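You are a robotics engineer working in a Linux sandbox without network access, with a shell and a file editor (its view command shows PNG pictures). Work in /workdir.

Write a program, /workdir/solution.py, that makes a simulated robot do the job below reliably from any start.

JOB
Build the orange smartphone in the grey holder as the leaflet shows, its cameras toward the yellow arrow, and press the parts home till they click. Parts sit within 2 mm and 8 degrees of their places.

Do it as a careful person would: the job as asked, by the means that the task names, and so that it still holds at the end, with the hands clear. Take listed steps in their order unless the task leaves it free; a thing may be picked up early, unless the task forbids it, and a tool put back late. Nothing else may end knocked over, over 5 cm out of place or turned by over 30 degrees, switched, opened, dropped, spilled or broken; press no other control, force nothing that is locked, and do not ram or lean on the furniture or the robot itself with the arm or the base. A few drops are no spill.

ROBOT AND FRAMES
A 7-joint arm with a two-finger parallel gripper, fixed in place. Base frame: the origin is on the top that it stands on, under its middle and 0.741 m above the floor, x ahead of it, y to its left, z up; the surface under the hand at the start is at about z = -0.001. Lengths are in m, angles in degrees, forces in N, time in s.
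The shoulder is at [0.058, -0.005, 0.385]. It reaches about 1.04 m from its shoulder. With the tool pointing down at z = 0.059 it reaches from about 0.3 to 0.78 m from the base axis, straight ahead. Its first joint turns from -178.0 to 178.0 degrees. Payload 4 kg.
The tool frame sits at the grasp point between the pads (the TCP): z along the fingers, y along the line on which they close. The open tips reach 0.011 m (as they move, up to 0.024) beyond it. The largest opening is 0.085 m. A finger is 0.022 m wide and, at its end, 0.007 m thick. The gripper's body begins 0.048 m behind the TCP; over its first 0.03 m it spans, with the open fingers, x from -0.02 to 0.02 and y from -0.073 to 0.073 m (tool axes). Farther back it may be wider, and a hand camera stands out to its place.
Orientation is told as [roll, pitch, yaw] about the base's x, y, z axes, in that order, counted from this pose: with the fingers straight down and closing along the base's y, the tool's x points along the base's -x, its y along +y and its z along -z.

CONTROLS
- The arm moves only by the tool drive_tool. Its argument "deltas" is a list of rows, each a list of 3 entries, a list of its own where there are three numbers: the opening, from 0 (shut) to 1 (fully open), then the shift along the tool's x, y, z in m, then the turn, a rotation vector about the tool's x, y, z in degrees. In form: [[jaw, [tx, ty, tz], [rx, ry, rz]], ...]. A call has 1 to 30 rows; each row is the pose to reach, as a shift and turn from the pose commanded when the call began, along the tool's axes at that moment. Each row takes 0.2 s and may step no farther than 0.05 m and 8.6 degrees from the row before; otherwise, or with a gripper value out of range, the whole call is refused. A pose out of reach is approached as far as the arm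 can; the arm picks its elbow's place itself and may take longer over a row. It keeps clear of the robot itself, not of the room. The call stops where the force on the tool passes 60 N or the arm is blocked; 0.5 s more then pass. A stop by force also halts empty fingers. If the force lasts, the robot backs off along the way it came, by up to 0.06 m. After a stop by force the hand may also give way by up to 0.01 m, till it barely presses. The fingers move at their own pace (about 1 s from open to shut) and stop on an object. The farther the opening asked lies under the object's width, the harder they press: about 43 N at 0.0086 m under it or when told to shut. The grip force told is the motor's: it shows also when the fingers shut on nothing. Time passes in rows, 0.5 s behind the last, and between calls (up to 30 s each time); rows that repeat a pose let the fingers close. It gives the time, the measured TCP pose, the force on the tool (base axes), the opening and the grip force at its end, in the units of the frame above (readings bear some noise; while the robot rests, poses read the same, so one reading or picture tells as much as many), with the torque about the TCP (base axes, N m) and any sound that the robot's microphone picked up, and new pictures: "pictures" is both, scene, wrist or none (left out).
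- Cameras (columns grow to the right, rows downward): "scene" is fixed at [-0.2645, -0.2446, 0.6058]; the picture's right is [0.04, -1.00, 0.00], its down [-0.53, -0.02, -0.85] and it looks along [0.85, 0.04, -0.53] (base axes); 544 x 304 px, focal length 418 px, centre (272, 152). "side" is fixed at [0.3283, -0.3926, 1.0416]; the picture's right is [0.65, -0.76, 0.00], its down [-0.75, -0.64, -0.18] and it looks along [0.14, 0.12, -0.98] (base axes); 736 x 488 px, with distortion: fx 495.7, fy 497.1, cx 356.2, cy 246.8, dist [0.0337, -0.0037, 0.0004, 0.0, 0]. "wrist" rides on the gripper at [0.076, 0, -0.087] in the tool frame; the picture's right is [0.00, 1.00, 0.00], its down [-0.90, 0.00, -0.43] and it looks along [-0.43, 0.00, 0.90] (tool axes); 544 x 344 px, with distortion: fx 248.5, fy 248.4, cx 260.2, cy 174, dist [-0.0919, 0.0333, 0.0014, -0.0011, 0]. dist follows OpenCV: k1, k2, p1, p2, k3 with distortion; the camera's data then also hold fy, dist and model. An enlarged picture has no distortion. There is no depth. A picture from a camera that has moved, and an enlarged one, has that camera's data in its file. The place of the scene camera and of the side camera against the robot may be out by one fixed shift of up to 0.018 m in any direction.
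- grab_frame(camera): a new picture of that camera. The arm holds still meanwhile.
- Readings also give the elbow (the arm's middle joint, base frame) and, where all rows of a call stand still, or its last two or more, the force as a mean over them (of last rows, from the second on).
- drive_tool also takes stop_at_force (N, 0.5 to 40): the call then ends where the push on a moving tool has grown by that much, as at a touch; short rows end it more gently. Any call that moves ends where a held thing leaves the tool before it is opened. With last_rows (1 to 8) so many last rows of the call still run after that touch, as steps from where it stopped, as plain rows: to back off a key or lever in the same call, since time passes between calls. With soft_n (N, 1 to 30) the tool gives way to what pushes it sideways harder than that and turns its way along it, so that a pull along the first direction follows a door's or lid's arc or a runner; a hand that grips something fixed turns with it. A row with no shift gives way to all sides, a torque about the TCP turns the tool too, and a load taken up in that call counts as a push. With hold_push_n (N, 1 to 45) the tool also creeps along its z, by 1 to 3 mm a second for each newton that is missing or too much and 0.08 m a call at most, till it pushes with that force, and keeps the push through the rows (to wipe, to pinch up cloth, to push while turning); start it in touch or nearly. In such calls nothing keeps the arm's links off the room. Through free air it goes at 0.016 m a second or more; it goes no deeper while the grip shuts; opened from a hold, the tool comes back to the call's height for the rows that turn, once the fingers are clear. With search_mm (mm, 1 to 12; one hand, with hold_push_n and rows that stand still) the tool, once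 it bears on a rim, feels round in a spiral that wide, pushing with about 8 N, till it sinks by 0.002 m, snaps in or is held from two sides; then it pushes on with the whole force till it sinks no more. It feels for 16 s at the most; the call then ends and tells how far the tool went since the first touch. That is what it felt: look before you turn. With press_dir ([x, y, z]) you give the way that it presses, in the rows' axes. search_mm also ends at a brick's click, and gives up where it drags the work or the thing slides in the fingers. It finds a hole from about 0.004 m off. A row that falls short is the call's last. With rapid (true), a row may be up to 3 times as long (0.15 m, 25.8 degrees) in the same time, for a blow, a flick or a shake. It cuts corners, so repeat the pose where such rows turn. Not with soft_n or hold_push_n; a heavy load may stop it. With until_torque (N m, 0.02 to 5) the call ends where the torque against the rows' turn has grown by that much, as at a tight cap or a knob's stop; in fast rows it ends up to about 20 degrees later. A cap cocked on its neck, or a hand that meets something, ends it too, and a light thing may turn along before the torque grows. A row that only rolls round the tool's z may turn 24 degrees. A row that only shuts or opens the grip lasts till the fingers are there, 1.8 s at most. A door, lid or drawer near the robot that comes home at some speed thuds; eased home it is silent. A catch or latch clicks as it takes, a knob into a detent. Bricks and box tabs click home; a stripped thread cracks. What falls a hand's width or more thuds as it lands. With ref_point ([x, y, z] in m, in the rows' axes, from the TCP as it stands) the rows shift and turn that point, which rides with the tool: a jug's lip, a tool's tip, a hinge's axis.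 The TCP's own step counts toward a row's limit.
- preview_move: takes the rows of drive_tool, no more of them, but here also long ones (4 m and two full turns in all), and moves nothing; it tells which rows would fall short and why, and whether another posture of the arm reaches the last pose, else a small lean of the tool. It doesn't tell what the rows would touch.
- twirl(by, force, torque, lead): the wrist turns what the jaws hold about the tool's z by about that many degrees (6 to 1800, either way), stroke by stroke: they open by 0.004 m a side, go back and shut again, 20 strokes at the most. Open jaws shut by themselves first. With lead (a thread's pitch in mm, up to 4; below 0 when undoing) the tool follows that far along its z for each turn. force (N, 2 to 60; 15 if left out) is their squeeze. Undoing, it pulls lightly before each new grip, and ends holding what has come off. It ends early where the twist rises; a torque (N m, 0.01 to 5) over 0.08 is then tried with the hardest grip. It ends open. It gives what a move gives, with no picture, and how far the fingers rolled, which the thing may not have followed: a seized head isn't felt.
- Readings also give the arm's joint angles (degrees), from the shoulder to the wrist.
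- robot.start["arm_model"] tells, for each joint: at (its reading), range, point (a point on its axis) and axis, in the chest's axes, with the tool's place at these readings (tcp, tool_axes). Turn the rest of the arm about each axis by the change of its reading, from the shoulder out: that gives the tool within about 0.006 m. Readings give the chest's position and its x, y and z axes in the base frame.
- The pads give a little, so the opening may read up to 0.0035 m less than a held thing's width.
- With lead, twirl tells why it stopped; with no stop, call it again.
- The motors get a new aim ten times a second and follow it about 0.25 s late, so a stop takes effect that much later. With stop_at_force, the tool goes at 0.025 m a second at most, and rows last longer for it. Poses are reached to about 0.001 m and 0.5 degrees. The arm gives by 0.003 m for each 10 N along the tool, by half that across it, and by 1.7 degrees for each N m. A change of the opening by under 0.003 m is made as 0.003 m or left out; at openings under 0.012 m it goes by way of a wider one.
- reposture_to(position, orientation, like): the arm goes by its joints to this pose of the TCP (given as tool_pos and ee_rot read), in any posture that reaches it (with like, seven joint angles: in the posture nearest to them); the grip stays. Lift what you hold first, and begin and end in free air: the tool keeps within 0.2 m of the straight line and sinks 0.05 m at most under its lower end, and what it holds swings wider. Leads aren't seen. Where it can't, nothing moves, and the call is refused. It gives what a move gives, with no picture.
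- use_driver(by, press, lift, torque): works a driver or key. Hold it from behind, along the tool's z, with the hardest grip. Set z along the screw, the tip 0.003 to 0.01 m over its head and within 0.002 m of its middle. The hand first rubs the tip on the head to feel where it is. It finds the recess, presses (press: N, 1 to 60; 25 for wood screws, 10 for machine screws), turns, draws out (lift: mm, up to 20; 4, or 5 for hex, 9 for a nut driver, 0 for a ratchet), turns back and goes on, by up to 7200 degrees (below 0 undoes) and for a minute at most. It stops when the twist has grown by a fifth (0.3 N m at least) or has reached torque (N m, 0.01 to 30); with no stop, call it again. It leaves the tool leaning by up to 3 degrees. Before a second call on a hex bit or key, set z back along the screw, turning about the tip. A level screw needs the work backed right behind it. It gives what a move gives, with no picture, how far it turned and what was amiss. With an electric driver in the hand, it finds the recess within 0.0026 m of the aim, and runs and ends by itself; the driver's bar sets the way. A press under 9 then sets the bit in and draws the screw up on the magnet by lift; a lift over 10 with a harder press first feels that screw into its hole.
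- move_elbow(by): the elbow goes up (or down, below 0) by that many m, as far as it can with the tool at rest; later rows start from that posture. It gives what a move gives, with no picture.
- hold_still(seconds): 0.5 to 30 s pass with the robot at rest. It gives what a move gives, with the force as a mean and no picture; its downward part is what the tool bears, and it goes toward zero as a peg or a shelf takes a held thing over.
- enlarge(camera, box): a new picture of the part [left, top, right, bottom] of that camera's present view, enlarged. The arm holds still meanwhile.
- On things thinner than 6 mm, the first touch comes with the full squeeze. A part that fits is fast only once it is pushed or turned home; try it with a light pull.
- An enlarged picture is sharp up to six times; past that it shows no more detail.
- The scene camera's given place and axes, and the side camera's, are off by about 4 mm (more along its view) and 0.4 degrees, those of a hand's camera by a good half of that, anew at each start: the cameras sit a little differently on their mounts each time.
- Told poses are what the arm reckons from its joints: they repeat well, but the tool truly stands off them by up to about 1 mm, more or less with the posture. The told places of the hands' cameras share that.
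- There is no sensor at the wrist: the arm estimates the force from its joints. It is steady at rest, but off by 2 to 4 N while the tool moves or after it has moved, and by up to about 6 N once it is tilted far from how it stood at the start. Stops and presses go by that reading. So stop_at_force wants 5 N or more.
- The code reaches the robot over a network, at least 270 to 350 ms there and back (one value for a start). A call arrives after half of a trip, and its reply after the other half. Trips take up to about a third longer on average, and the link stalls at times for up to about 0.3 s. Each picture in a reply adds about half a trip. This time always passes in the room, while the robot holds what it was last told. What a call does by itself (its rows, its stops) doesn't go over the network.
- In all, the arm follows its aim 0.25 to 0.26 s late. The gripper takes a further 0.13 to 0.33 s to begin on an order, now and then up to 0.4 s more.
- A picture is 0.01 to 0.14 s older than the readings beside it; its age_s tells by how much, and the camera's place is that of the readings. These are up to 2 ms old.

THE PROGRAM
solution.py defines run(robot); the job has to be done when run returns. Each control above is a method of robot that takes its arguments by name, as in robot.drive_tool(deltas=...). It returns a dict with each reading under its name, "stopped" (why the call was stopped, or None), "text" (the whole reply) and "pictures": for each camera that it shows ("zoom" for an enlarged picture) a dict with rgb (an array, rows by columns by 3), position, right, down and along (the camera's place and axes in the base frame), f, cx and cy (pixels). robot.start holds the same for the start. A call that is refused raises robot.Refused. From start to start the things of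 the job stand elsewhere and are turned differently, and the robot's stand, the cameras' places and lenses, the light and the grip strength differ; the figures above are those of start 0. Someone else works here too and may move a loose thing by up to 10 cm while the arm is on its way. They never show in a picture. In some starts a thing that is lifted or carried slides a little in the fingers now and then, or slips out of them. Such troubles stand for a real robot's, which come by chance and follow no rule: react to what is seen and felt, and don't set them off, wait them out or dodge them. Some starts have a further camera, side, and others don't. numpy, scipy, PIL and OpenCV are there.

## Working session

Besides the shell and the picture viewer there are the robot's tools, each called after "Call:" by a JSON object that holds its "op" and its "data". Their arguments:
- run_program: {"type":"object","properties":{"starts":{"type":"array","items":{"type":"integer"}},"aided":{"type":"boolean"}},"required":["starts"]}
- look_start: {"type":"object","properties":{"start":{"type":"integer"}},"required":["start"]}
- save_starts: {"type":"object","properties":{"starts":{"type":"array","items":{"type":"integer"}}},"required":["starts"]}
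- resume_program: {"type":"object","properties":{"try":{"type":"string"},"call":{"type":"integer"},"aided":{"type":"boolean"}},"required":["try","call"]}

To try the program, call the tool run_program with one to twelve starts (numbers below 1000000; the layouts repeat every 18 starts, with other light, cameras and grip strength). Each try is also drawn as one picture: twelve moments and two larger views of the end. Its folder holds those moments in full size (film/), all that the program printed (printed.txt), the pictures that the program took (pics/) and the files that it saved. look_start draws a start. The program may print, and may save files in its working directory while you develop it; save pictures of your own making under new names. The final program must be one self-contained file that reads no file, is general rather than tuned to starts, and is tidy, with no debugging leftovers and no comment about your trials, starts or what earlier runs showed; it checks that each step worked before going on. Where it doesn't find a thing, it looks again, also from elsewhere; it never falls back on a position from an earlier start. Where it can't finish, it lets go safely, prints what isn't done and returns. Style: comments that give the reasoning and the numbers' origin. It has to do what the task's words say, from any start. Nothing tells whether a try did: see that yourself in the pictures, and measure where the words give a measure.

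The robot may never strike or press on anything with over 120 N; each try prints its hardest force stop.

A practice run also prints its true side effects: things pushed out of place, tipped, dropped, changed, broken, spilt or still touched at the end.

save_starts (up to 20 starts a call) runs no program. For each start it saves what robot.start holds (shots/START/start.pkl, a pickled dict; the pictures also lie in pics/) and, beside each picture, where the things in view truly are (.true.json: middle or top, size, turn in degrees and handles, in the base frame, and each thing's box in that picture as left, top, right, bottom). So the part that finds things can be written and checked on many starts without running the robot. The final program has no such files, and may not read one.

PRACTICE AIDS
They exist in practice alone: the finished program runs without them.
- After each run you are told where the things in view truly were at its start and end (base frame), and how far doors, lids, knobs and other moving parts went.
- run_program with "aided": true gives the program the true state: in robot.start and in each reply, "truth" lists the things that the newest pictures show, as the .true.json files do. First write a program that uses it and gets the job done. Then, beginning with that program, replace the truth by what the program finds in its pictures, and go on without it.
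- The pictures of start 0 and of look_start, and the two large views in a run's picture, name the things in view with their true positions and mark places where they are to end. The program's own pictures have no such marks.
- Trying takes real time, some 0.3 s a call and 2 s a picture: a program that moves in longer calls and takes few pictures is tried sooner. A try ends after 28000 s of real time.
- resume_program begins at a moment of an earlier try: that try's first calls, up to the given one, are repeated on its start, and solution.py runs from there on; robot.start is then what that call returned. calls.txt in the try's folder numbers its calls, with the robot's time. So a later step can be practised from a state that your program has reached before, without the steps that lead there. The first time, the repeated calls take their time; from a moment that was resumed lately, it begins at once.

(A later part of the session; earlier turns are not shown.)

View /tmp/m_side0.png

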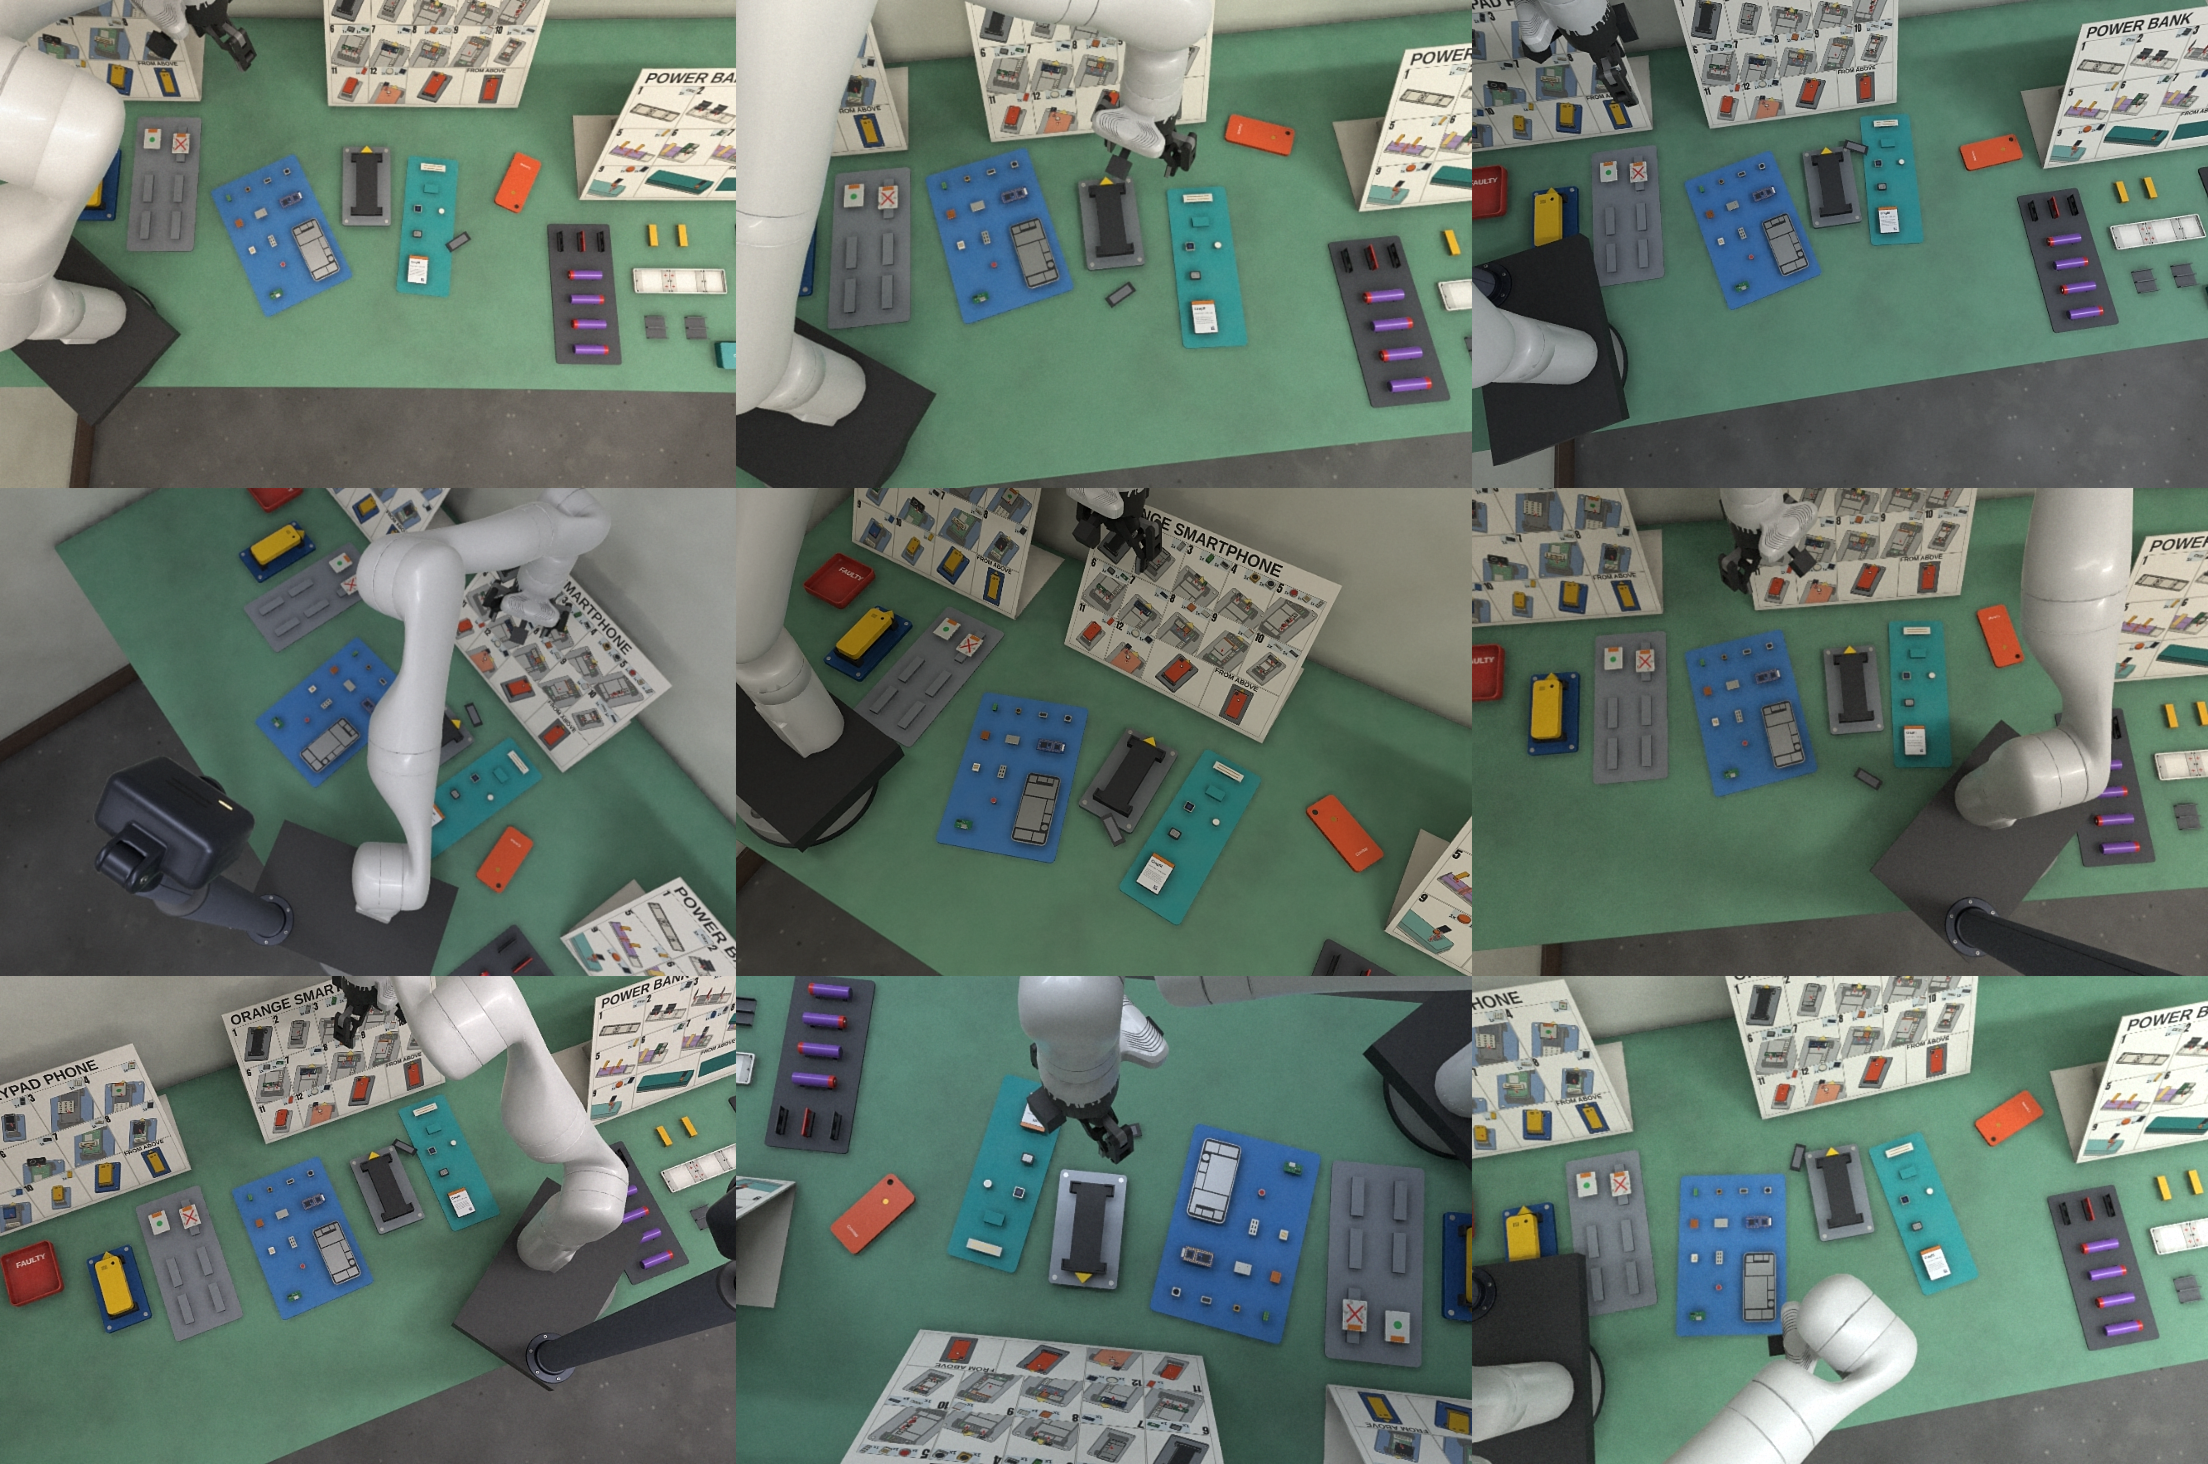

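View /tmp/m_side1.png

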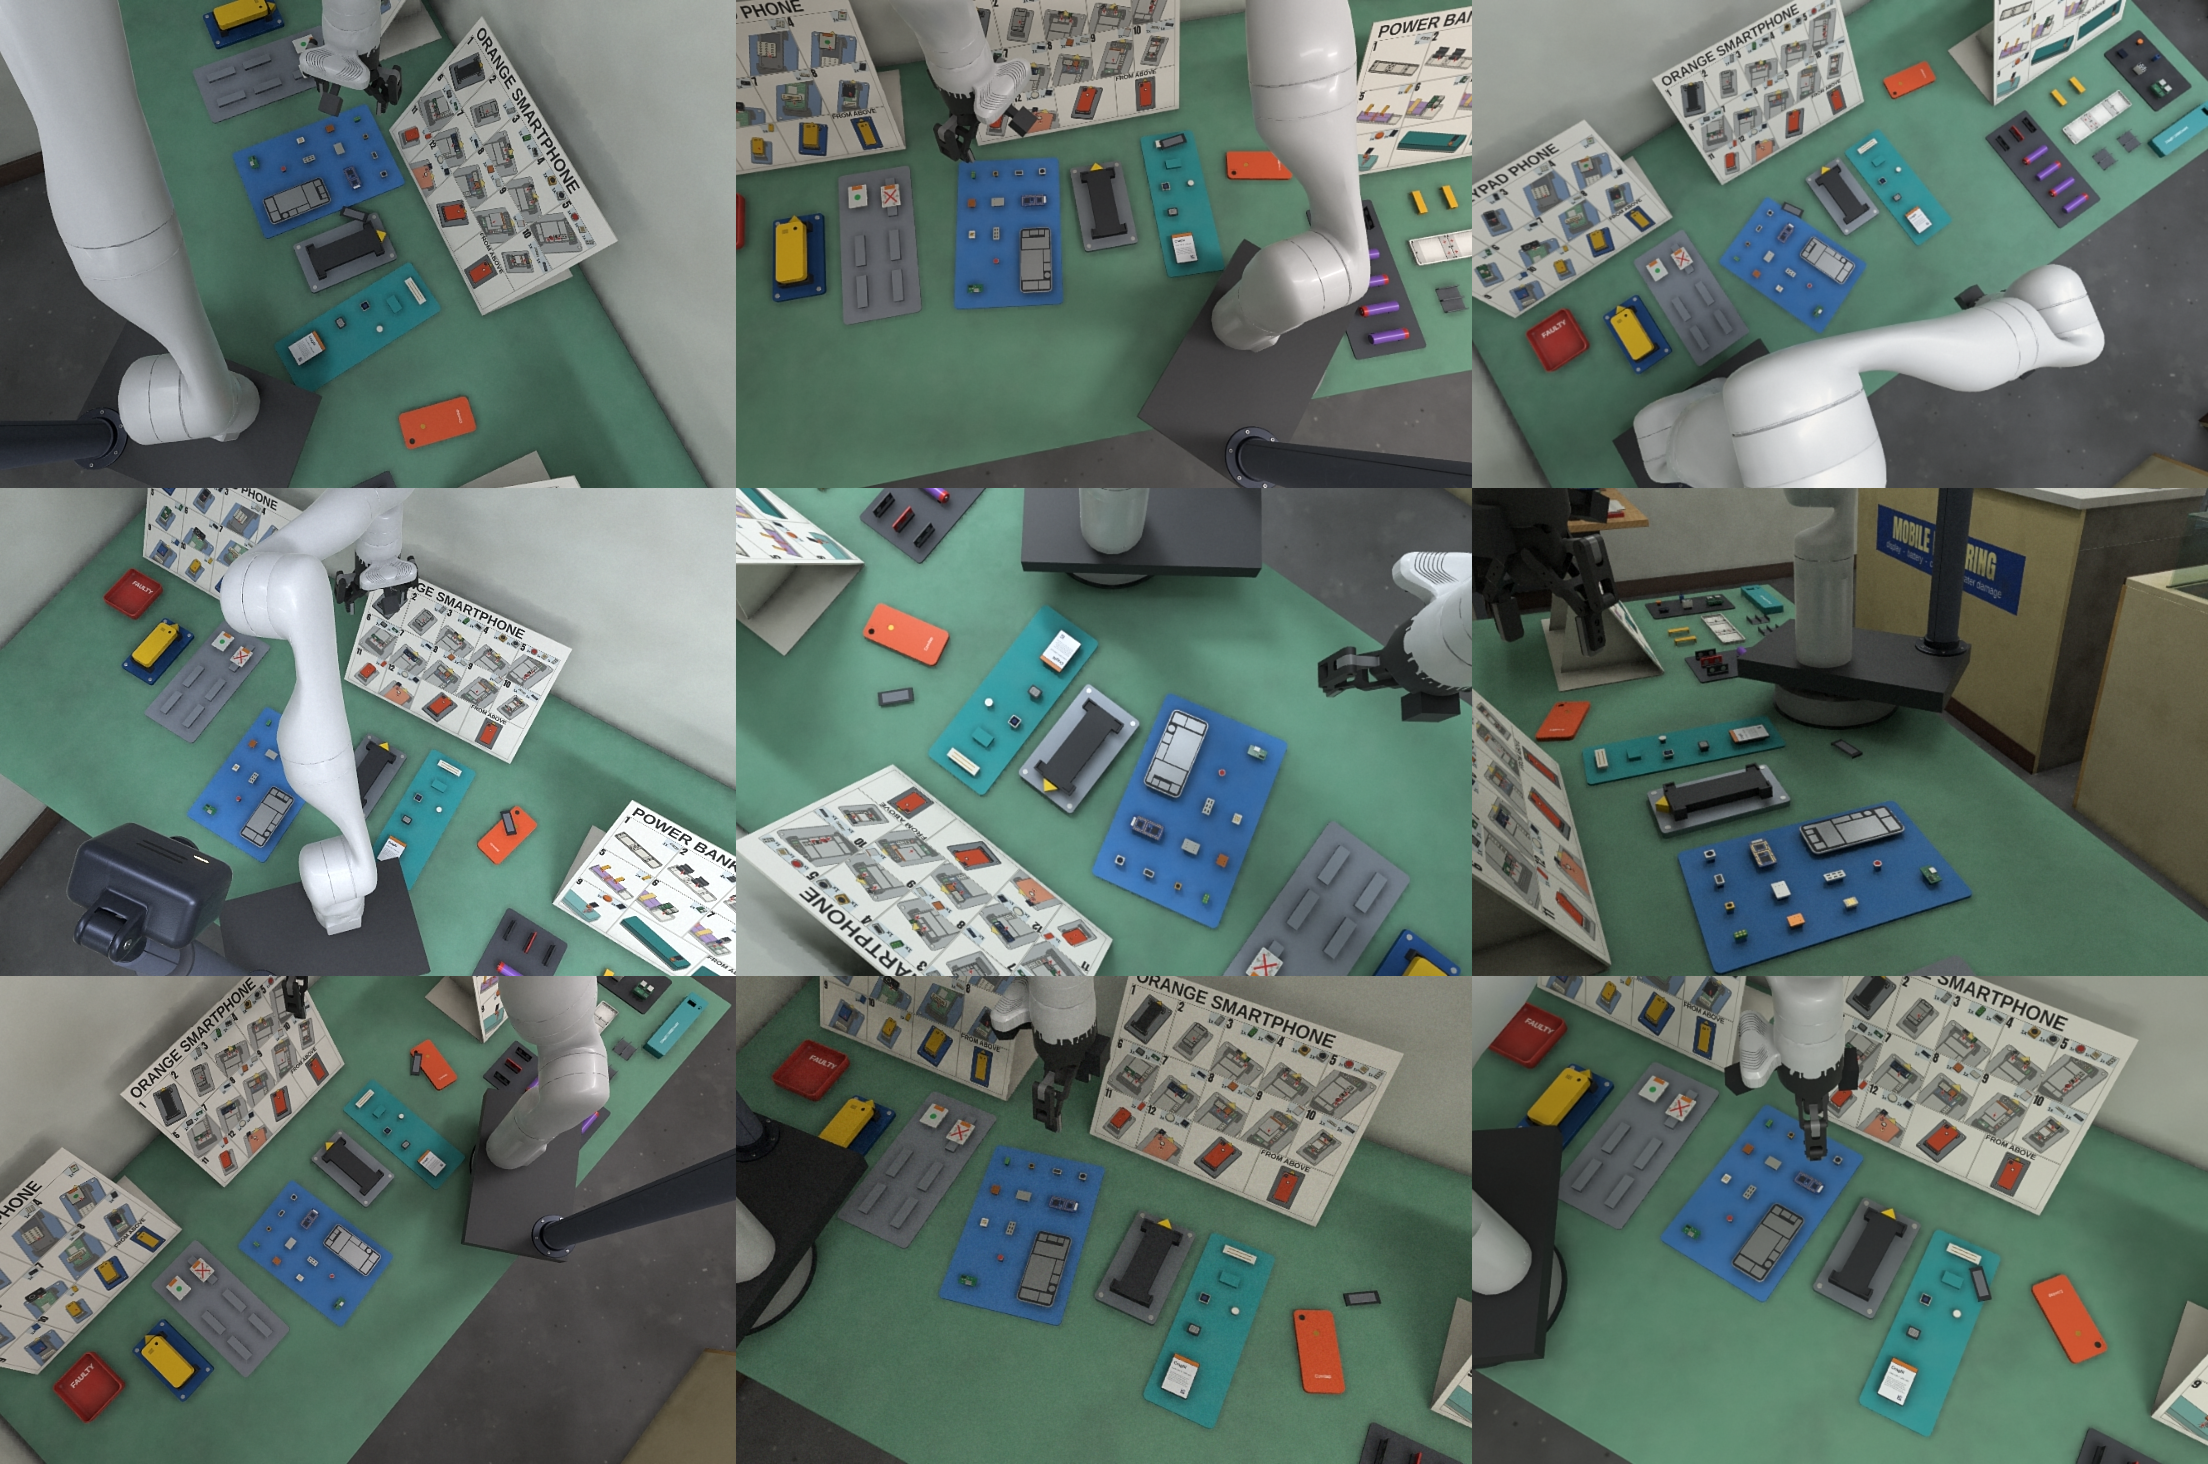

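```bash
cd /workdir; cat > /tmp/tr.py <<'E'
import json,pickle,numpy as np
names={}
for i in range(18):
    T={}
    for c in ('scene','wrist','side'):
        for t in json.load(open(f'shots/{i}/pics/000_{c}.true.json'))['things']: T[t['name']]=t
    d=pickle.load(open(f'shots/{i}/start.pkl','rb'))
    print(i,d['tool_pos'],d['ee_rot'],d['joint angles'],d['chest position'],len(T))
    for n,t in T.items():
        names.setdefault(n,[]).append((i,t))
        if n in('small phone frame','wide board bracket','orange phone cover','narrow antenna bracket','small phone battery','charging port board','headphone jack') or 'holder' in n: print('    ',n,t['centre'],t['yaw'],t['tilt'],t['foot_top_z'],'r=%.3f'%np.hypot(*t['centre'][:2]))
for n,v in names.items(): print(n,len(v),v[0][1]['size'],[k for k in v[0][1]])
E
python3 /tmp/tr.py
```

```text
0 [0.5396, 0.0666, 0.3165] [0.0, -0.1, 0.0] [-24.8, 40.3, -58.2, 85.1, 34.9, 73.9, 143.1] [0.0, -0.0001, 0.3848] 16
     small phone frame [0.416, -0.206, 0.012] -24.0 0 [0.01, 0.014] r=0.464
     headphone jack [0.379, 0.008, 0.012] -24.0 0 [0.01, 0.014] r=0.379
     charging port board [0.293, -0.206, 0.012] -24.0 0 [0.01, 0.014] r=0.358
     small phone battery [0.522, -0.396, 0.012] -55.0 0 [0.01, 0.015] r=0.655
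     wide board bracket [0.625, -0.423, 0.003] -17.0 4 [-0.001, 0.008] r=0.755
     narrow antenna bracket [0.716, -0.28, 0.009] -55.0 0 [0.007, 0.011] r=0.769
     orange phone cover [0.81, -0.44, 0.003] 105.0 0 [-0.001, 0.007] r=0.922
1 [0.5418, -0.2605, 0.244] [0.0, 0.0, 0.0] [-12.1, 42.4, 29.7, 79.4, -21.8, 64.0, -135.0] [0.0001, -0.0001, 0.385] 16
     small phone frame [0.408, -0.133, 0.007] -44.0 0 [0.005, 0.009] r=0.429
     headphone jack [0.446, 0.08, 0.007] -44.0 0 [0.005, 0.009] r=0.453
     charging port board [0.292, -0.092, 0.007] -44.0 0 [0.005, 0.009] r=0.306
     small phone battery [0.439, -0.45, 0.007] -60.0 0 [0.005, 0.01] r=0.629
     wide board bracket [0.411, -0.304, -0.004] 153.0 0 [-0.006, -0.001] r=0.511
     narrow antenna bracket [0.641, -0.35, 0.004] -60.0 0 [0.002, 0.006] r=0.730
2 [0.3142, 0.3573, 0.3] [0.0, 0.0, 0.0] [49.5, 23.9, -7.0, 97.0, 3.3, 59.3, 122.4] [-0.0, 0.0001, 0.3847] 16
     small phone frame [0.473, 0.1, 0.004] 3.0 0 [0.003, 0.006] r=0.483
     headphone jack [0.344, 0.273, 0.005] 3.0 0 [0.003, 0.007] r=0.439
     charging port board [0.364, 0.044, 0.005] 3.0 0 [0.003, 0.007] r=0.367
     small phone battery [0.692, 0.077, 0.005] -16.0 0 [0.003, 0.007] r=0.696
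     wide board bracket [0.686, 0.257, 0.001] 145.0 7 [-0.004, 0.006] r=0.733
     narrow antenna bracket [0.768, 0.289, 0.002] -16.0 0 [0.0, 0.004] r=0.821
3 [0.5837, -0.0667, 0.2543] [0.0, 0.1, 0.0] [18.7, 43.4, 47.0, 83.5, -32.9, 67.5, -146.8] [-0.0001, 0.0001, 0.3847] 16
     small phone frame [0.315, 0.206, 0.004] -117.0 0 [0.003, 0.006] r=0.376
     headphone jack [0.529, 0.233, 0.005] -117.0 0 [0.003, 0.007] r=0.578
     charging port board [0.32, 0.329, 0.005] -117.0 0 [0.003, 0.007] r=0.459
     small phone battery [0.242, -0.038, 0.005] -123.0 0 [0.003, 0.007] r=0.245
     wide board bracket [0.491, -0.055, -0.006] -138.0 0 [-0.008, -0.004] r=0.494
     narrow antenna bracket [0.422, -0.174, 0.002] -123.0 0 [0.0, 0.004] r=0.456
     orange phone cover [0.222, -0.208, -0.005] 74.0 0 [-0.008, -0.001] r=0.304
4 [0.5456, -0.2404, 0.2503] [0.0, 0.0, 0.0] [-9.5, 41.3, 30.3, 80.3, -21.7, 64.2, -137.0] [-0.0001, -0.0, 0.3847] 16
     small phone frame [0.199, -0.34, 0.006] -63.0 0 [0.004, 0.008] r=0.394
     headphone jack [0.305, -0.151, 0.006] -63.0 0 [0.004, 0.009] r=0.340
     charging port board [0.104, -0.263, 0.006] -63.0 0 [0.004, 0.009] r=0.283
     small phone battery [0.229, -0.561, 0.007] -85.0 0 [0.004, 0.009] r=0.606
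     wide board bracket [0.248, -0.462, 0.001] 64.0 12 [-0.007, 0.009] r=0.524
     narrow antenna bracket [0.454, -0.556, 0.003] -85.0 0 [0.001, 0.006] r=0.718
5 [0.5437, -0.0063, 0.2753] [0.0, -0.1, 0.1] [-32.8, 42.8, -56.0, 89.2, 37.3, 68.3, 149.7] [0.0001, -0.0003, 0.3849] 16
     small phone frame [0.406, 0.135, 0.009] -123.0 0 [0.008, 0.011] r=0.428
     headphone jack [0.622, 0.137, 0.01] -123.0 0 [0.008, 0.012] r=0.637
     charging port board [0.425, 0.256, 0.01] -123.0 0 [0.008, 0.012] r=0.496
     small phone battery [0.211, -0.025, 0.01] -137.0 0 [0.008, 0.012] r=0.212
     wide board bracket [0.229, 0.088, -0.001] -169.0 0 [-0.003, 0.001] r=0.245
     narrow antenna bracket [0.354, -0.2, 0.007] -137.0 0 [0.005, 0.009] r=0.407
6 [0.5351, -0.0968, 0.3095] [0.0, 0.0, 0.0] [19.4, 35.0, 51.5, 88.3, -28.4, 70.5, -143.4] [0.0, 0.0, 0.3848] 16
     small phone frame [0.39, 0.209, 0.007] -122.0 0 [0.005, 0.009] r=0.442
     headphone jack [0.606, 0.214, 0.007] -122.0 0 [0.005, 0.009] r=0.643
     charging port board [0.408, 0.33, 0.007] -122.0 0 [0.005, 0.009] r=0.525
     small phone battery [0.236, -0.026, 0.007] -124.0 0 [0.005, 0.01] r=0.237
     wide board bracket [0.403, -0.065, 0.002] 4.0 19 [-0.006, 0.009] r=0.408
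     narrow antenna bracket [0.414, -0.164, 0.004] -124.0 0 [0.002, 0.006] r=0.445
7 [0.5419, -0.2558, 0.2744] [0.0, 0.0, 0.0] [-11.9, 40.0, 29.3, 77.5, -19.9, 67.6, -137.0] [-0.0001, 0.0001, 0.3848] 16
     small phone frame [0.394, -0.125, 0.005] -54.0 0 [0.003, 0.007] r=0.413
     headphone jack [0.468, 0.078, 0.005] -54.0 0 [0.003, 0.007] r=0.474
     charging port board [0.288, -0.065, 0.005] -54.0 0 [0.003, 0.007] r=0.295
     small phone battery [0.539, -0.38, 0.005] -55.0 0 [0.003, 0.007] r=0.659
     wide board bracket [0.453, -0.272, -0.006] -25.0 0 [-0.008, -0.003] r=0.528
     narrow antenna bracket [0.732, -0.263, 0.002] -55.0 0 [0.0, 0.004] r=0.778
8 [0.5434, 0.0187, 0.2524] [0.0, -0.1, 0.0] [-31.2, 46.7, -59.5, 90.9, 42.7, 67.6, 142.4] [-0.0002, -0.0, 0.3848] 16
     small phone frame [0.406, 0.128, 0.006] -6.0 0 [0.004, 0.008] r=0.426
     headphone jack [0.307, 0.32, 0.007] -6.0 0 [0.004, 0.009] r=0.443
     charging port board [0.289, 0.091, 0.007] -6.0 0 [0.004, 0.009] r=0.303
     small phone battery [0.732, 0.127, 0.007] 12.0 0 [0.004, 0.009] r=0.743
     wide board bracket [0.506, 0.365, -0.004] -110.0 0 [-0.007, -0.002] r=0.624
     narrow antenna bracket [0.701, 0.351, 0.004] 12.0 0 [0.001, 0.006] r=0.784
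9 [0.5472, -0.0243, 0.271] [0.0, -0.1, 0.0] [27.0, 38.0, 49.8, 91.2, -31.1, 65.5, -150.0] [0.0001, 0.0001, 0.3848] 16
     small phone frame [0.449, 0.058, 0.011] -137.0 0 [0.01, 0.013] r=0.453
     headphone jack [0.66, 0.01, 0.012] -137.0 0 [0.01, 0.014] r=0.660
     charging port board [0.496, 0.171, 0.012] -137.0 0 [0.01, 0.014] r=0.525
     small phone battery [0.19, -0.069, 0.012] -128.0 0 [0.01, 0.014] r=0.202
     wide board bracket [0.462, -0.058, 0.008] 90.0 7 [0.003, 0.013] r=0.466
     narrow antenna bracket [0.359, -0.218, 0.009] -128.0 0 [0.007, 0.011] r=0.420
10 [0.5251, 0.0115, 0.2782] [0.0, -0.1, -0.1] [-35.7, 45.4, -66.0, 92.6, 43.4, 71.3, 141.1] [0.0001, -0.0001, 0.3848] 16
     small phone frame [0.422, 0.079, 0.011] -144.0 0 [0.009, 0.013] r=0.429
     headphone jack [0.625, 0.004, 0.011] -144.0 0 [0.009, 0.013] r=0.625
     charging port board [0.483, 0.186, 0.011] -144.0 0 [0.009, 0.013] r=0.518
     small phone battery [0.201, -0.093, 0.011] -138.0 0 [0.009, 0.014] r=0.221
     wide board bracket [0.334, -0.276, 0.009] -129.0 2 [0.006, 0.013] r=0.433
     narrow antenna bracket [0.34, -0.27, 0.008] -138.0 0 [0.006, 0.01] r=0.434
11 [-0.0746, -0.4657, 0.2726] [0.0, 0.0, 0.0] [-104.0, 30.9, 3.5, 90.6, -2.1, 58.6, -71.9] [-0.0, -0.0, 0.3847] 16
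     small phone frame [0.187, -0.353, 0.008] -69.0 0 [0.006, 0.009] r=0.399
     charging port board [0.1, -0.266, 0.008] -69.0 0 [0.006, 0.01] r=0.284
     small phone battery [0.142, -0.59, 0.008] -89.0 0 [0.006, 0.01] r=0.607
     wide board bracket [0.34, -0.354, -0.001] 31.0 4 [-0.005, 0.003] r=0.491
     narrow antenna bracket [0.367, -0.599, 0.005] -89.0 0 [0.003, 0.007] r=0.702
     orange phone cover [0.454, -0.796, -0.001] -10.0 0 [-0.005, 0.003] r=0.916
12 [0.5246, -0.1878, 0.3438] [0.0, 0.0, 0.0] [1.0, 31.9, 38.8, 80.7, -20.1, 74.4, -141.0] [-0.0, 0.0001, 0.3849] 16
     small phone frame [0.293, 0.1, 0.003] -136.0 0 [0.001, 0.005] r=0.310
     headphone jack [0.505, 0.055, 0.003] -136.0 0 [0.001, 0.005] r=0.508
     charging port board [0.338, 0.214, 0.003] -136.0 0 [0.001, 0.005] r=0.400
     small phone battery [0.156, -0.132, 0.003] -136.0 0 [0.001, 0.006] r=0.204
     wide board bracket [0.156, -0.385, -0.002] 175.0 7 [-0.007, 0.004] r=0.415
     narrow antenna bracket [0.302, -0.303, 0.0] -136.0 0 [-0.002, 0.002] r=0.428
     orange phone cover [0.133, -0.375, -0.006] -152.0 0 [-0.01, -0.002] r=0.398
13 [0.3485, 0.2762, 0.3236] [0.0, -0.2, 0.1] [36.7, 17.6, -9.1, 101.8, 3.3, 60.7, 133.1] [-0.0001, 0.0001, 0.3848] 16
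     small phone frame [0.378, 0.108, 0.007] -112.0 0 [0.005, 0.009] r=0.393
     headphone jack [0.59, 0.152, 0.007] -112.0 0 [0.005, 0.009] r=0.609
     charging port board [0.373, 0.23, 0.007] -112.0 0 [0.005, 0.009] r=0.438
     small phone battery [0.224, -0.074, 0.007] -125.0 0 [0.005, 0.01] r=0.236
     wide board bracket [0.301, -0.327, -0.004] 101.0 0 [-0.006, -0.001] r=0.444
     narrow antenna bracket [0.4, -0.214, 0.004] -125.0 0 [0.002, 0.006] r=0.454
14 [0.5622, -0.0662, 0.3067] [0.0, 0.0, 0.0] [22.2, 38.3, 52.2, 83.9, -30.9, 72.9, -146.9] [-0.0, 0.0001, 0.3846] 16
     small phone frame [0.363, 0.162, 0.009] -136.0 0 [0.007, 0.011] r=0.398
     headphone jack [0.574, 0.116, 0.009] -136.0 0 [0.007, 0.011] r=0.586
     charging port board [0.409, 0.276, 0.009] -136.0 0 [0.007, 0.011] r=0.493
     small phone battery [0.195, -0.074, 0.01] -136.0 0 [0.007, 0.012] r=0.209
     wide board bracket [0.162, 0.08, -0.001] -120.0 0 [-0.004, 0.001] r=0.181
     narrow antenna bracket [0.34, -0.247, 0.006] -136.0 0 [0.004, 0.008] r=0.420
15 [0.5107, -0.1446, 0.2942] [0.0, 0.0, 0.0] [9.2, 32.2, 42.6, 92.0, -23.4, 65.1, -140.9] [0.0001, -0.0003, 0.3849] 16
     small phone frame [0.348, 0.265, 0.011] -116.0 0 [0.009, 0.013] r=0.437
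     headphone jack [0.563, 0.294, 0.011] -116.0 0 [0.009, 0.013] r=0.635
     charging port board [0.353, 0.388, 0.011] -116.0 0 [0.009, 0.013] r=0.525
     small phone battery [0.204, 0.03, 0.011] -121.0 0 [0.009, 0.013] r=0.206
     wide board bracket [0.28, -0.215, 0.004] 92.0 9 [-0.002, 0.011] r=0.353
     narrow antenna bracket [0.388, -0.1, 0.008] -121.0 0 [0.006, 0.01] r=0.401
     orange phone cover [0.239, -0.222, 0.002] -136.0 0 [-0.002, 0.006] r=0.326
16 [0.4336, 0.3286, 0.2669] [0.1, -0.1, -0.1] [34.9, 33.3, -9.9, 88.0, 6.3, 59.0, 133.4] [-0.0, -0.0002, 0.3849] 16
     small phone frame [0.444, 0.192, 0.006] 10.0 0 [0.004, 0.008] r=0.484
     headphone jack [0.296, 0.349, 0.006] 10.0 0 [0.004, 0.008] r=0.458
     charging port board [0.342, 0.124, 0.006] 10.0 0 [0.004, 0.008] r=0.364
     small phone battery [0.702, 0.116, 0.007] -1.0 0 [0.004, 0.009] r=0.712
     wide board bracket [0.918, 0.349, -0.004] 29.0 0 [-0.007, -0.002] r=0.982
     narrow antenna bracket [0.721, 0.341, 0.003] -1.0 0 [0.001, 0.005] r=0.798
17 [0.5012, 0.0975, 0.2401] [0.0, 0.0, 0.0] [-16.1, 37.8, -44.6, 98.6, 31.1, 56.6, 139.8] [-0.0002, -0.0, 0.3848] 16
     small phone frame [0.424, 0.04, 0.003] -37.0 0 [0.001, 0.005] r=0.426
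     headphone jack [0.437, 0.256, 0.003] -37.0 0 [0.001, 0.005] r=0.506
     charging port board [0.305, 0.068, 0.003] -37.0 0 [0.001, 0.005] r=0.312
     small phone battery [0.596, -0.192, 0.003] -31.0 0 [0.001, 0.006] r=0.626
     wide board bracket [0.742, -0.055, -0.004] -85.0 0 [-0.006, -0.001] r=0.744
     narrow antenna bracket [0.724, -0.006, 0.0] -31.0 0 [-0.002, 0.002] r=0.724
small phone frame 18 [0.059, 0.126, 0.004] ['name', 'centre', 'size', 'yaw', 'tilt', 'foot_top_z', 'box']
phone earpiece 18 [0.015, 0.009, 0.003] ['name', 'centre', 'size', 'yaw', 'tilt', 'foot_top_z', 'box']
headphone jack 17 [0.007, 0.014, 0.004] ['name', 'centre', 'size', 'yaw', 'tilt', 'foot_top_z', 'box']
sim reader 18 [0.011, 0.024, 0.003] ['name', 'centre', 'size', 'yaw', 'tilt', 'foot_top_z', 'box']
memory card reader 18 [0.011, 0.014, 0.003] ['name', 'centre', 'size', 'yaw', 'tilt', 'foot_top_z', 'box']
phone loudspeaker 18 [0.019, 0.015, 0.004] ['name', 'centre', 'size', 'yaw', 'tilt', 'foot_top_z', 'box']
rear camera 18 [0.012, 0.012, 0.005] ['name', 'centre', 'size', 'yaw', 'tilt', 'foot_top_z', 'box']
front camera 17 [0.009, 0.009, 0.004] ['name', 'centre', 'size', 'yaw', 'tilt', 'foot_top_z', 'box']
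small main board 18 [0.05, 0.022, 0.003] ['name', 'centre', 'size', 'yaw', 'tilt', 'foot_top_z', 'box']
large shield 18 [0.024, 0.016, 0.003] ['name', 'centre', 'size', 'yaw', 'tilt', 'foot_top_z', 'box']
small shield 18 [0.014, 0.016, 0.003] ['name', 'centre', 'size', 'yaw', 'tilt', 'foot_top_z', 'box']
charging port board 18 [0.028, 0.015, 0.004] ['name', 'centre', 'size', 'yaw', 'tilt', 'foot_top_z', 'box']
small phone battery 18 [0.04, 0.057, 0.005] ['name', 'centre', 'size', 'yaw', 'tilt', 'foot_top_z', 'box']
wide board bracket 18 [0.053, 0.021, 0.005] ['name', 'centre', 'size', 'yaw', 'tilt', 'foot_top_z', 'box']
narrow antenna bracket 18 [0.053, 0.014, 0.004] ['name', 'centre', 'size', 'yaw', 'tilt', 'foot_top_z', 'box']
orange phone cover 5 [0.059, 0.126, 0.008] ['name', 'centre', 'size', 'yaw', 'tilt', 'foot_top_z', 'box']
vibration motor 13 [0.01, 0.01, 0.003] ['name', 'centre', 'size', 'yaw', 'tilt', 'foot_top_z', 'box']
camera glass 1 [0.015, 0.015, 0.003] ['name', 'centre', 'size', 'yaw', 'tilt', 'foot_top_z', 'box']
teal parts mat 1 [0.11, 0.3, 0.011] ['name', 'centre', 'size', 'yaw', 'tilt', 'foot_top_z', 'box']
```

View /tmp/m_scene0.png

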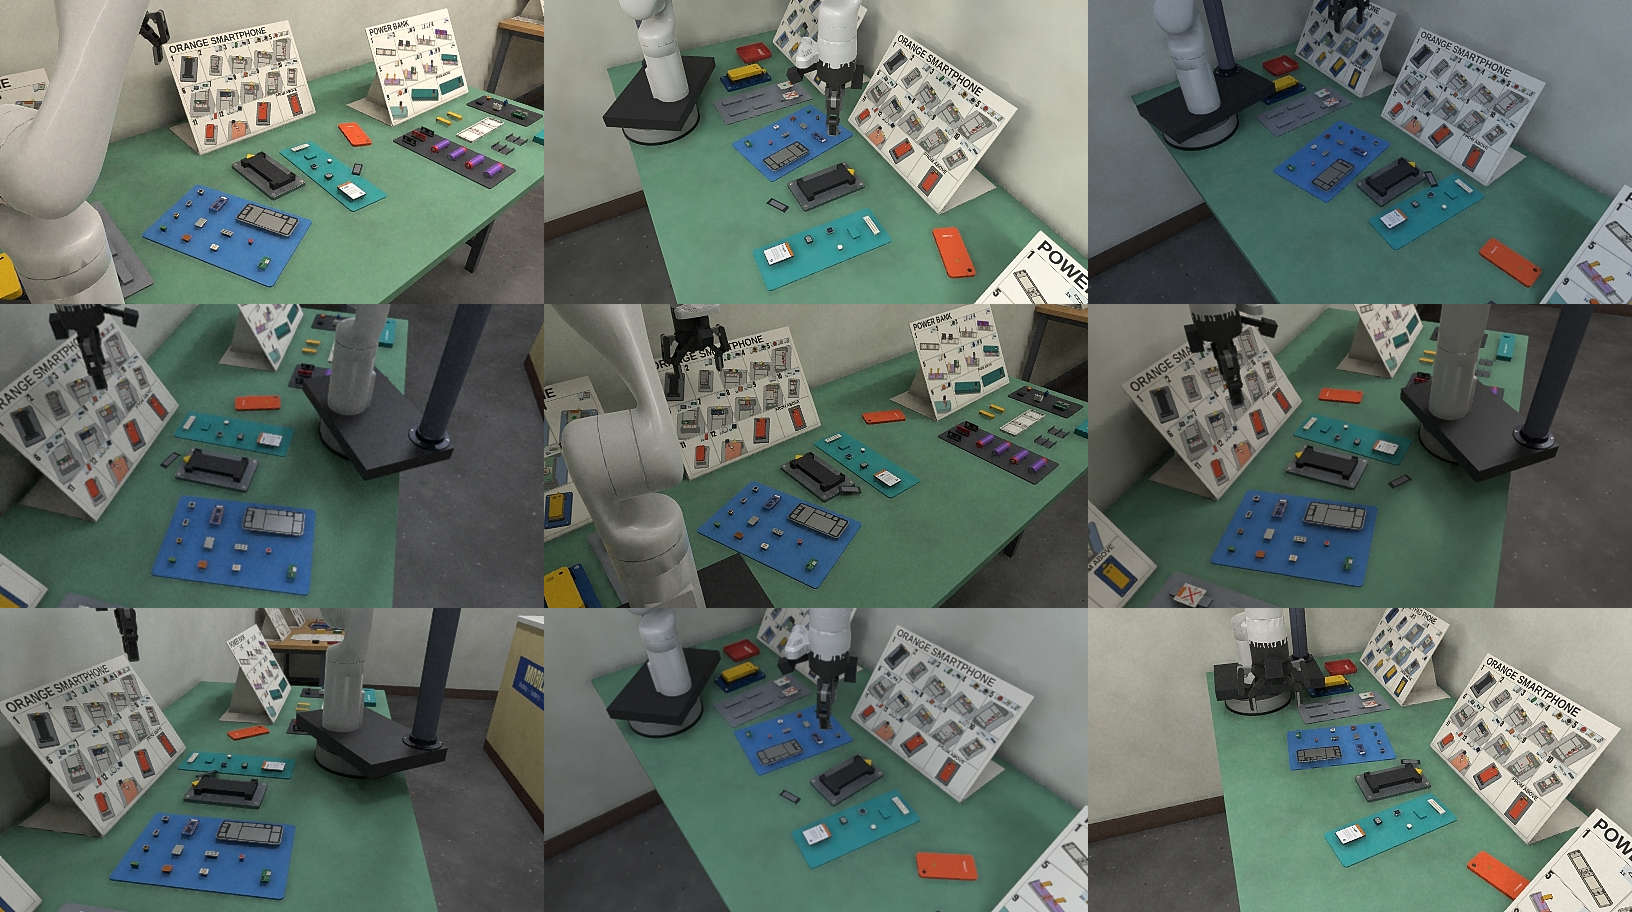

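View /tmp/m_wrist0.png

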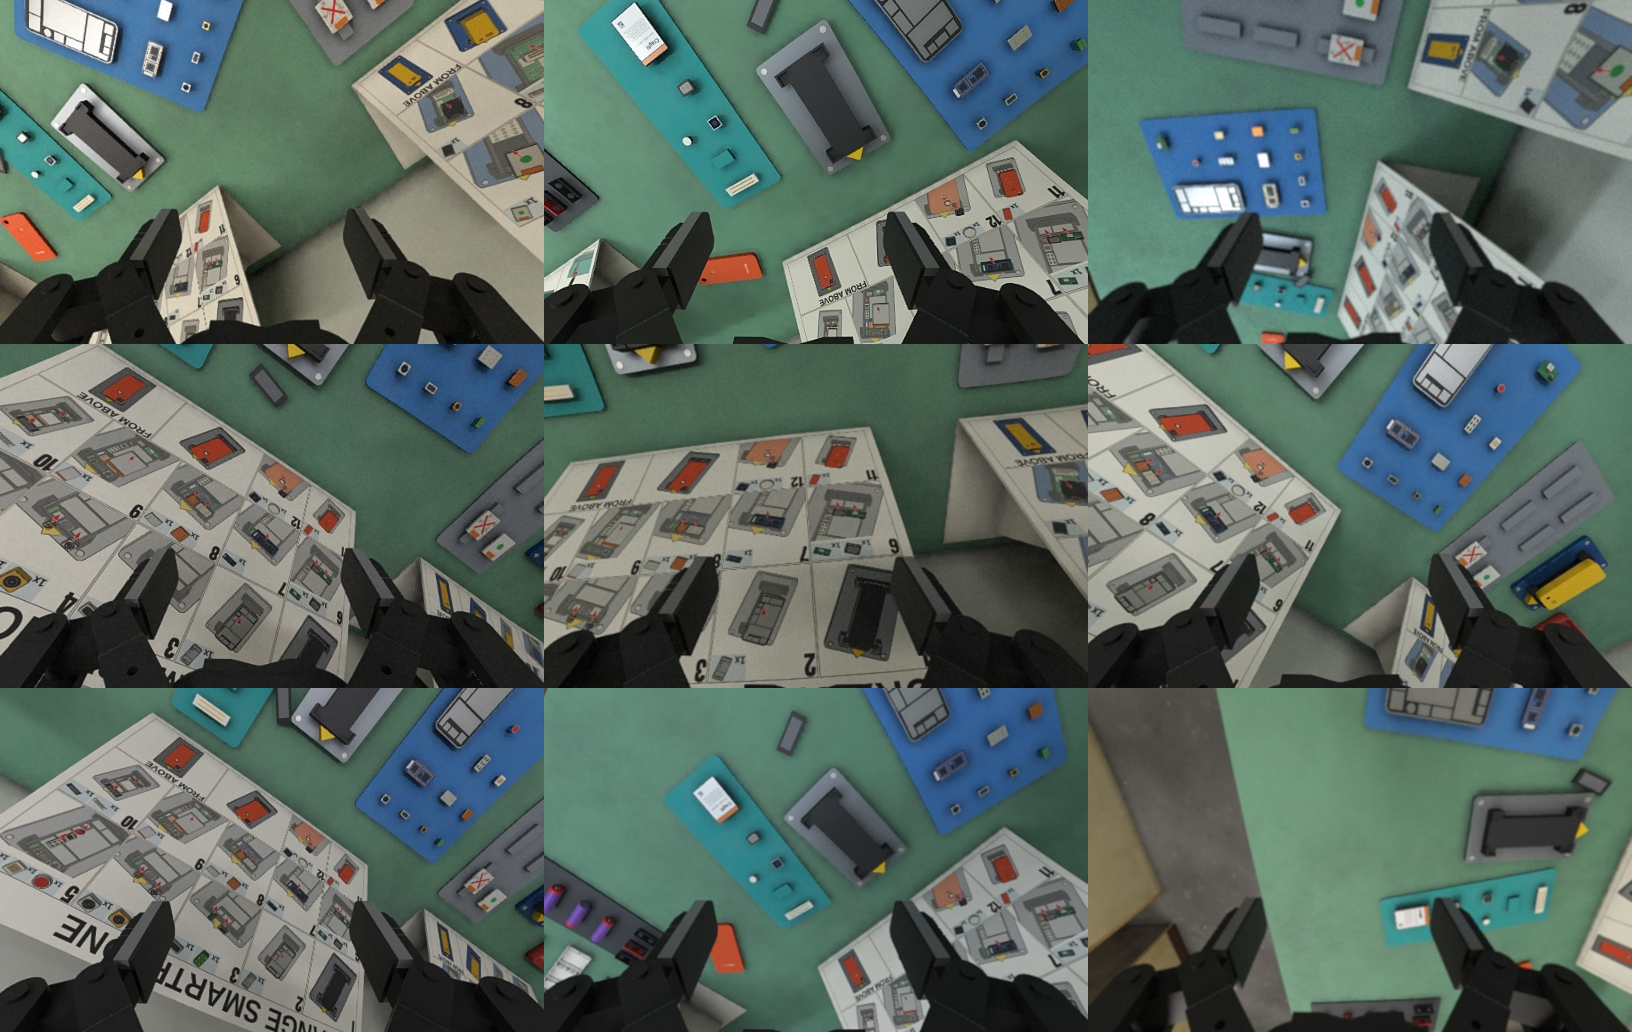

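```bash
cd /workdir; cat > solution.py <<'E'
import numpy as np, json
def run(robot):
    print([m for m in dir(robot) if not m.startswith('_')])
    print(json.dumps(robot.start.get('truth')))
    for box in ([350,0,680,250],[350,0,470,90],[440,10,560,100],[540,40,670,140],[350,70,470,160],[430,80,550,170],[520,110,640,200],[350,110,470,200],[450,140,610,250]):
        r=robot.enlarge(camera='side',box=box)
        z=r['pictures']['zoom']
        print({k:(v if k!='rgb' else v.shape) for k,v in z.items()})
    print(r['text'])
    for box in ([200,160,380,360],[340,220,470,360],[400,240,560,460]):
        r=robot.enlarge(camera='side',box=box)
        print(json.dumps(r.get('truth')))
E
```

```text
(no output)
```

Call:
{"op": "run_program", "data": {"starts": [16], "aided": true}}

```text
start 16: the program ran to its end; ended at 7 s after 12 calls; force stops 0; side effects: none; picture: runs/002_start16/film.png
truly, at the start (base frame, m): small phone frame middle [0.444, 0.192, 0.006], turned 10.0 degrees; phone earpiece middle [0.384, 0.365, 0.006], turned 10.0 degrees; headphone jack middle [0.296, 0.349, 0.006], turned 10.0 degrees; sim reader middle [0.362, 0.234, 0.006], turned 10.0 degrees; memory card reader middle [0.317, 0.226, 0.006], turned 10.0 degrees; vibration motor middle [0.371, 0.18, 0.006], turned 10.0 degrees; phone loudspeaker middle [0.696, 0.191, 0.006], turned -1.0 degrees; rear camera middle [0.43, 0.372, 0.007], turned 10.0 degrees; front camera middle [0.339, 0.357, 0.006], turned 10.0 degrees; small main board middle [0.422, 0.31, 0.006], turned 10.0 degrees; large shield middle [0.353, 0.298, 0.006], turned 10.0 degrees; small shield middle [0.304, 0.29, 0.006], turned 10.0 degrees; charging port board middle [0.342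, 0.124, 0.006], turned 10.0 degrees; small phone battery middle [0.702, 0.116, 0.007], turned -1.0 degrees; wide board bracket middle [0.918, 0.349, -0.004], turned 29.0 degrees; narrow antenna bracket middle [0.721, 0.341, 0.003], turned -1.0 degrees
truly, at the end (base frame, m): small phone frame middle [0.444, 0.192, 0.006], turned 10.0 degrees; phone earpiece middle [0.384, 0.365, 0.006], turned 10.0 degrees; headphone jack middle [0.296, 0.349, 0.006], turned 10.0 degrees; sim reader middle [0.362, 0.234, 0.006], turned 10.0 degrees; memory card reader middle [0.317, 0.226, 0.006], turned 10.0 degrees; vibration motor middle [0.371, 0.18, 0.006], turned 10.0 degrees; phone loudspeaker middle [0.696, 0.191, 0.006], turned -1.0 degrees; rear camera middle [0.43, 0.372, 0.007], turned 10.0 degrees; front camera middle [0.339, 0.357, 0.006], turned 10.0 degrees; small main board middle [0.422, 0.31, 0.006], turned 10.0 degrees; large shield middle [0.353, 0.298, 0.006], turned 10.0 degrees; small shield middle [0.304, 0.29, 0.006], turned 10.0 degrees; charging port board middle [0.342, 0.124, 0.006], turned 10.0 degrees; small phone battery middle [0.702, 0.116, 0.007], turned -1.0 degrees; wide board bracket middle [0.918, 0.349, -0.004], turned 29.0 degrees; narrow antenna bracket middle [0.721, 0.341, 0.003], turned -1.0 degrees
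 "narrow antenna bracket", "centre": [0.721, 0.341, 0.003], "size": [0.053, 0.014, 0.004], "yaw": -1.0, "tilt": 0, "foot_top_z": [0.001, 0.005]}]
[{"name": "small phone frame", "centre": [0.444, 0.192, 0.006], "size": [0.059, 0.126, 0.004], "yaw": 10.0, "tilt": 0, "foot_top_z": [0.004, 0.008]}, {"name": "phone earpiece", "centre": [0.384, 0.365, 0.006], "size": [0.015, 0.009, 0.003], "yaw": 10.0, "tilt": 0, "foot_top_z": [0.004, 0.008]}, {"name": "headphone jack", "centre": [0.296, 0.349, 0.006], "size": [0.007, 0.014, 0.004], "yaw": 10.0, "tilt": 0, "foot_top_z": [0.004, 0.008]}, {"name": "sim reader", "centre": [0.362, 0.234, 0.006], "size": [0.011, 0.024, 0.003], "yaw": 10.0, "tilt": 0, "foot_top_z": [0.004, 0.007]}, {"name": "memory card reader", "centre": [0.317, 0.226, 0.006], "size": [0.011, 0.014, 0.003], "yaw": 10.0, "tilt": 0, "foot_top_z": [0.004, 0.007]}, {"name": "vibration motor", "centre": [0.371, 0.18, 0.006], "size": [0.01, 0.01, 0.003], "yaw": 10.0, "tilt": 0, "foot_top_z": [0.004, 0.008]}, {"name": "phone loudspeaker", "centre": [0.696, 0.191, 0.006], "size": [0.019, 0.015, 0.004], "yaw": -1.0, "tilt": 0, "foot_top_z": [0.004, 0.008]}, {"name": "rear camera", "centre": [0.43, 0.372, 0.007], "size": [0.012, 0.012, 0.005], "yaw": 10.0, "tilt": 0, "foot_top_z": [0.004, 0.009]}, {"name": "front camera", "centre": [0.339, 0.357, 0.006], "size": [0.009, 0.009, 0.004], "yaw": 10.0, "tilt": 0, "foot_top_z": [0.004, 0.008]}, {"name": "small main board", "centre": [0.422, 0.31, 0.006], "size": [0.05, 0.022, 0.003], "yaw": 10.0, "tilt": 0, "foot_top_z": [0.004, 0.007]}, {"name": "large shield", "centre": [0.353, 0.298, 0.006], "size": [0.024, 0.016, 0.003], "yaw": 10.0, "tilt": 0, "foot_top_z": [0.004, 0.007]}, {"name": "small shield", "centre": [0.304, 0.29, 0.006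], "size": [0.014, 0.016, 0.003], "yaw": 10.0, "tilt": 0, "foot_top_z": [0.004, 0.007]}, {"name": "charging port board", "centre": [0.342, 0.124, 0.006], "size": [0.028, 0.015, 0.004], "yaw": 10.0, "tilt": 0, "foot_top_z": [0.004, 0.008]}, {"name": "small phone battery", "centre": [0.702, 0.116, 0.007], "size": [0.04, 0.057, 0.005], "yaw": -1.0, "tilt": 0, "foot_top_z": [0.004, 0.009]}, {"name": "wide board bracket", "centre": [0.918, 0.349, -0.004], "size": [0.053, 0.021, 0.005], "yaw": 29.0, "tilt": 0, "foot_top_z": [-0.007, -0.002]}, {"name": "narrow antenna bracket", "centre": [0.721, 0.341, 0.003], "size": [0.053, 0.014, 0.004], "yaw": -1.0, "tilt": 0, "foot_top_z": [0.001, 0.005]}]
```

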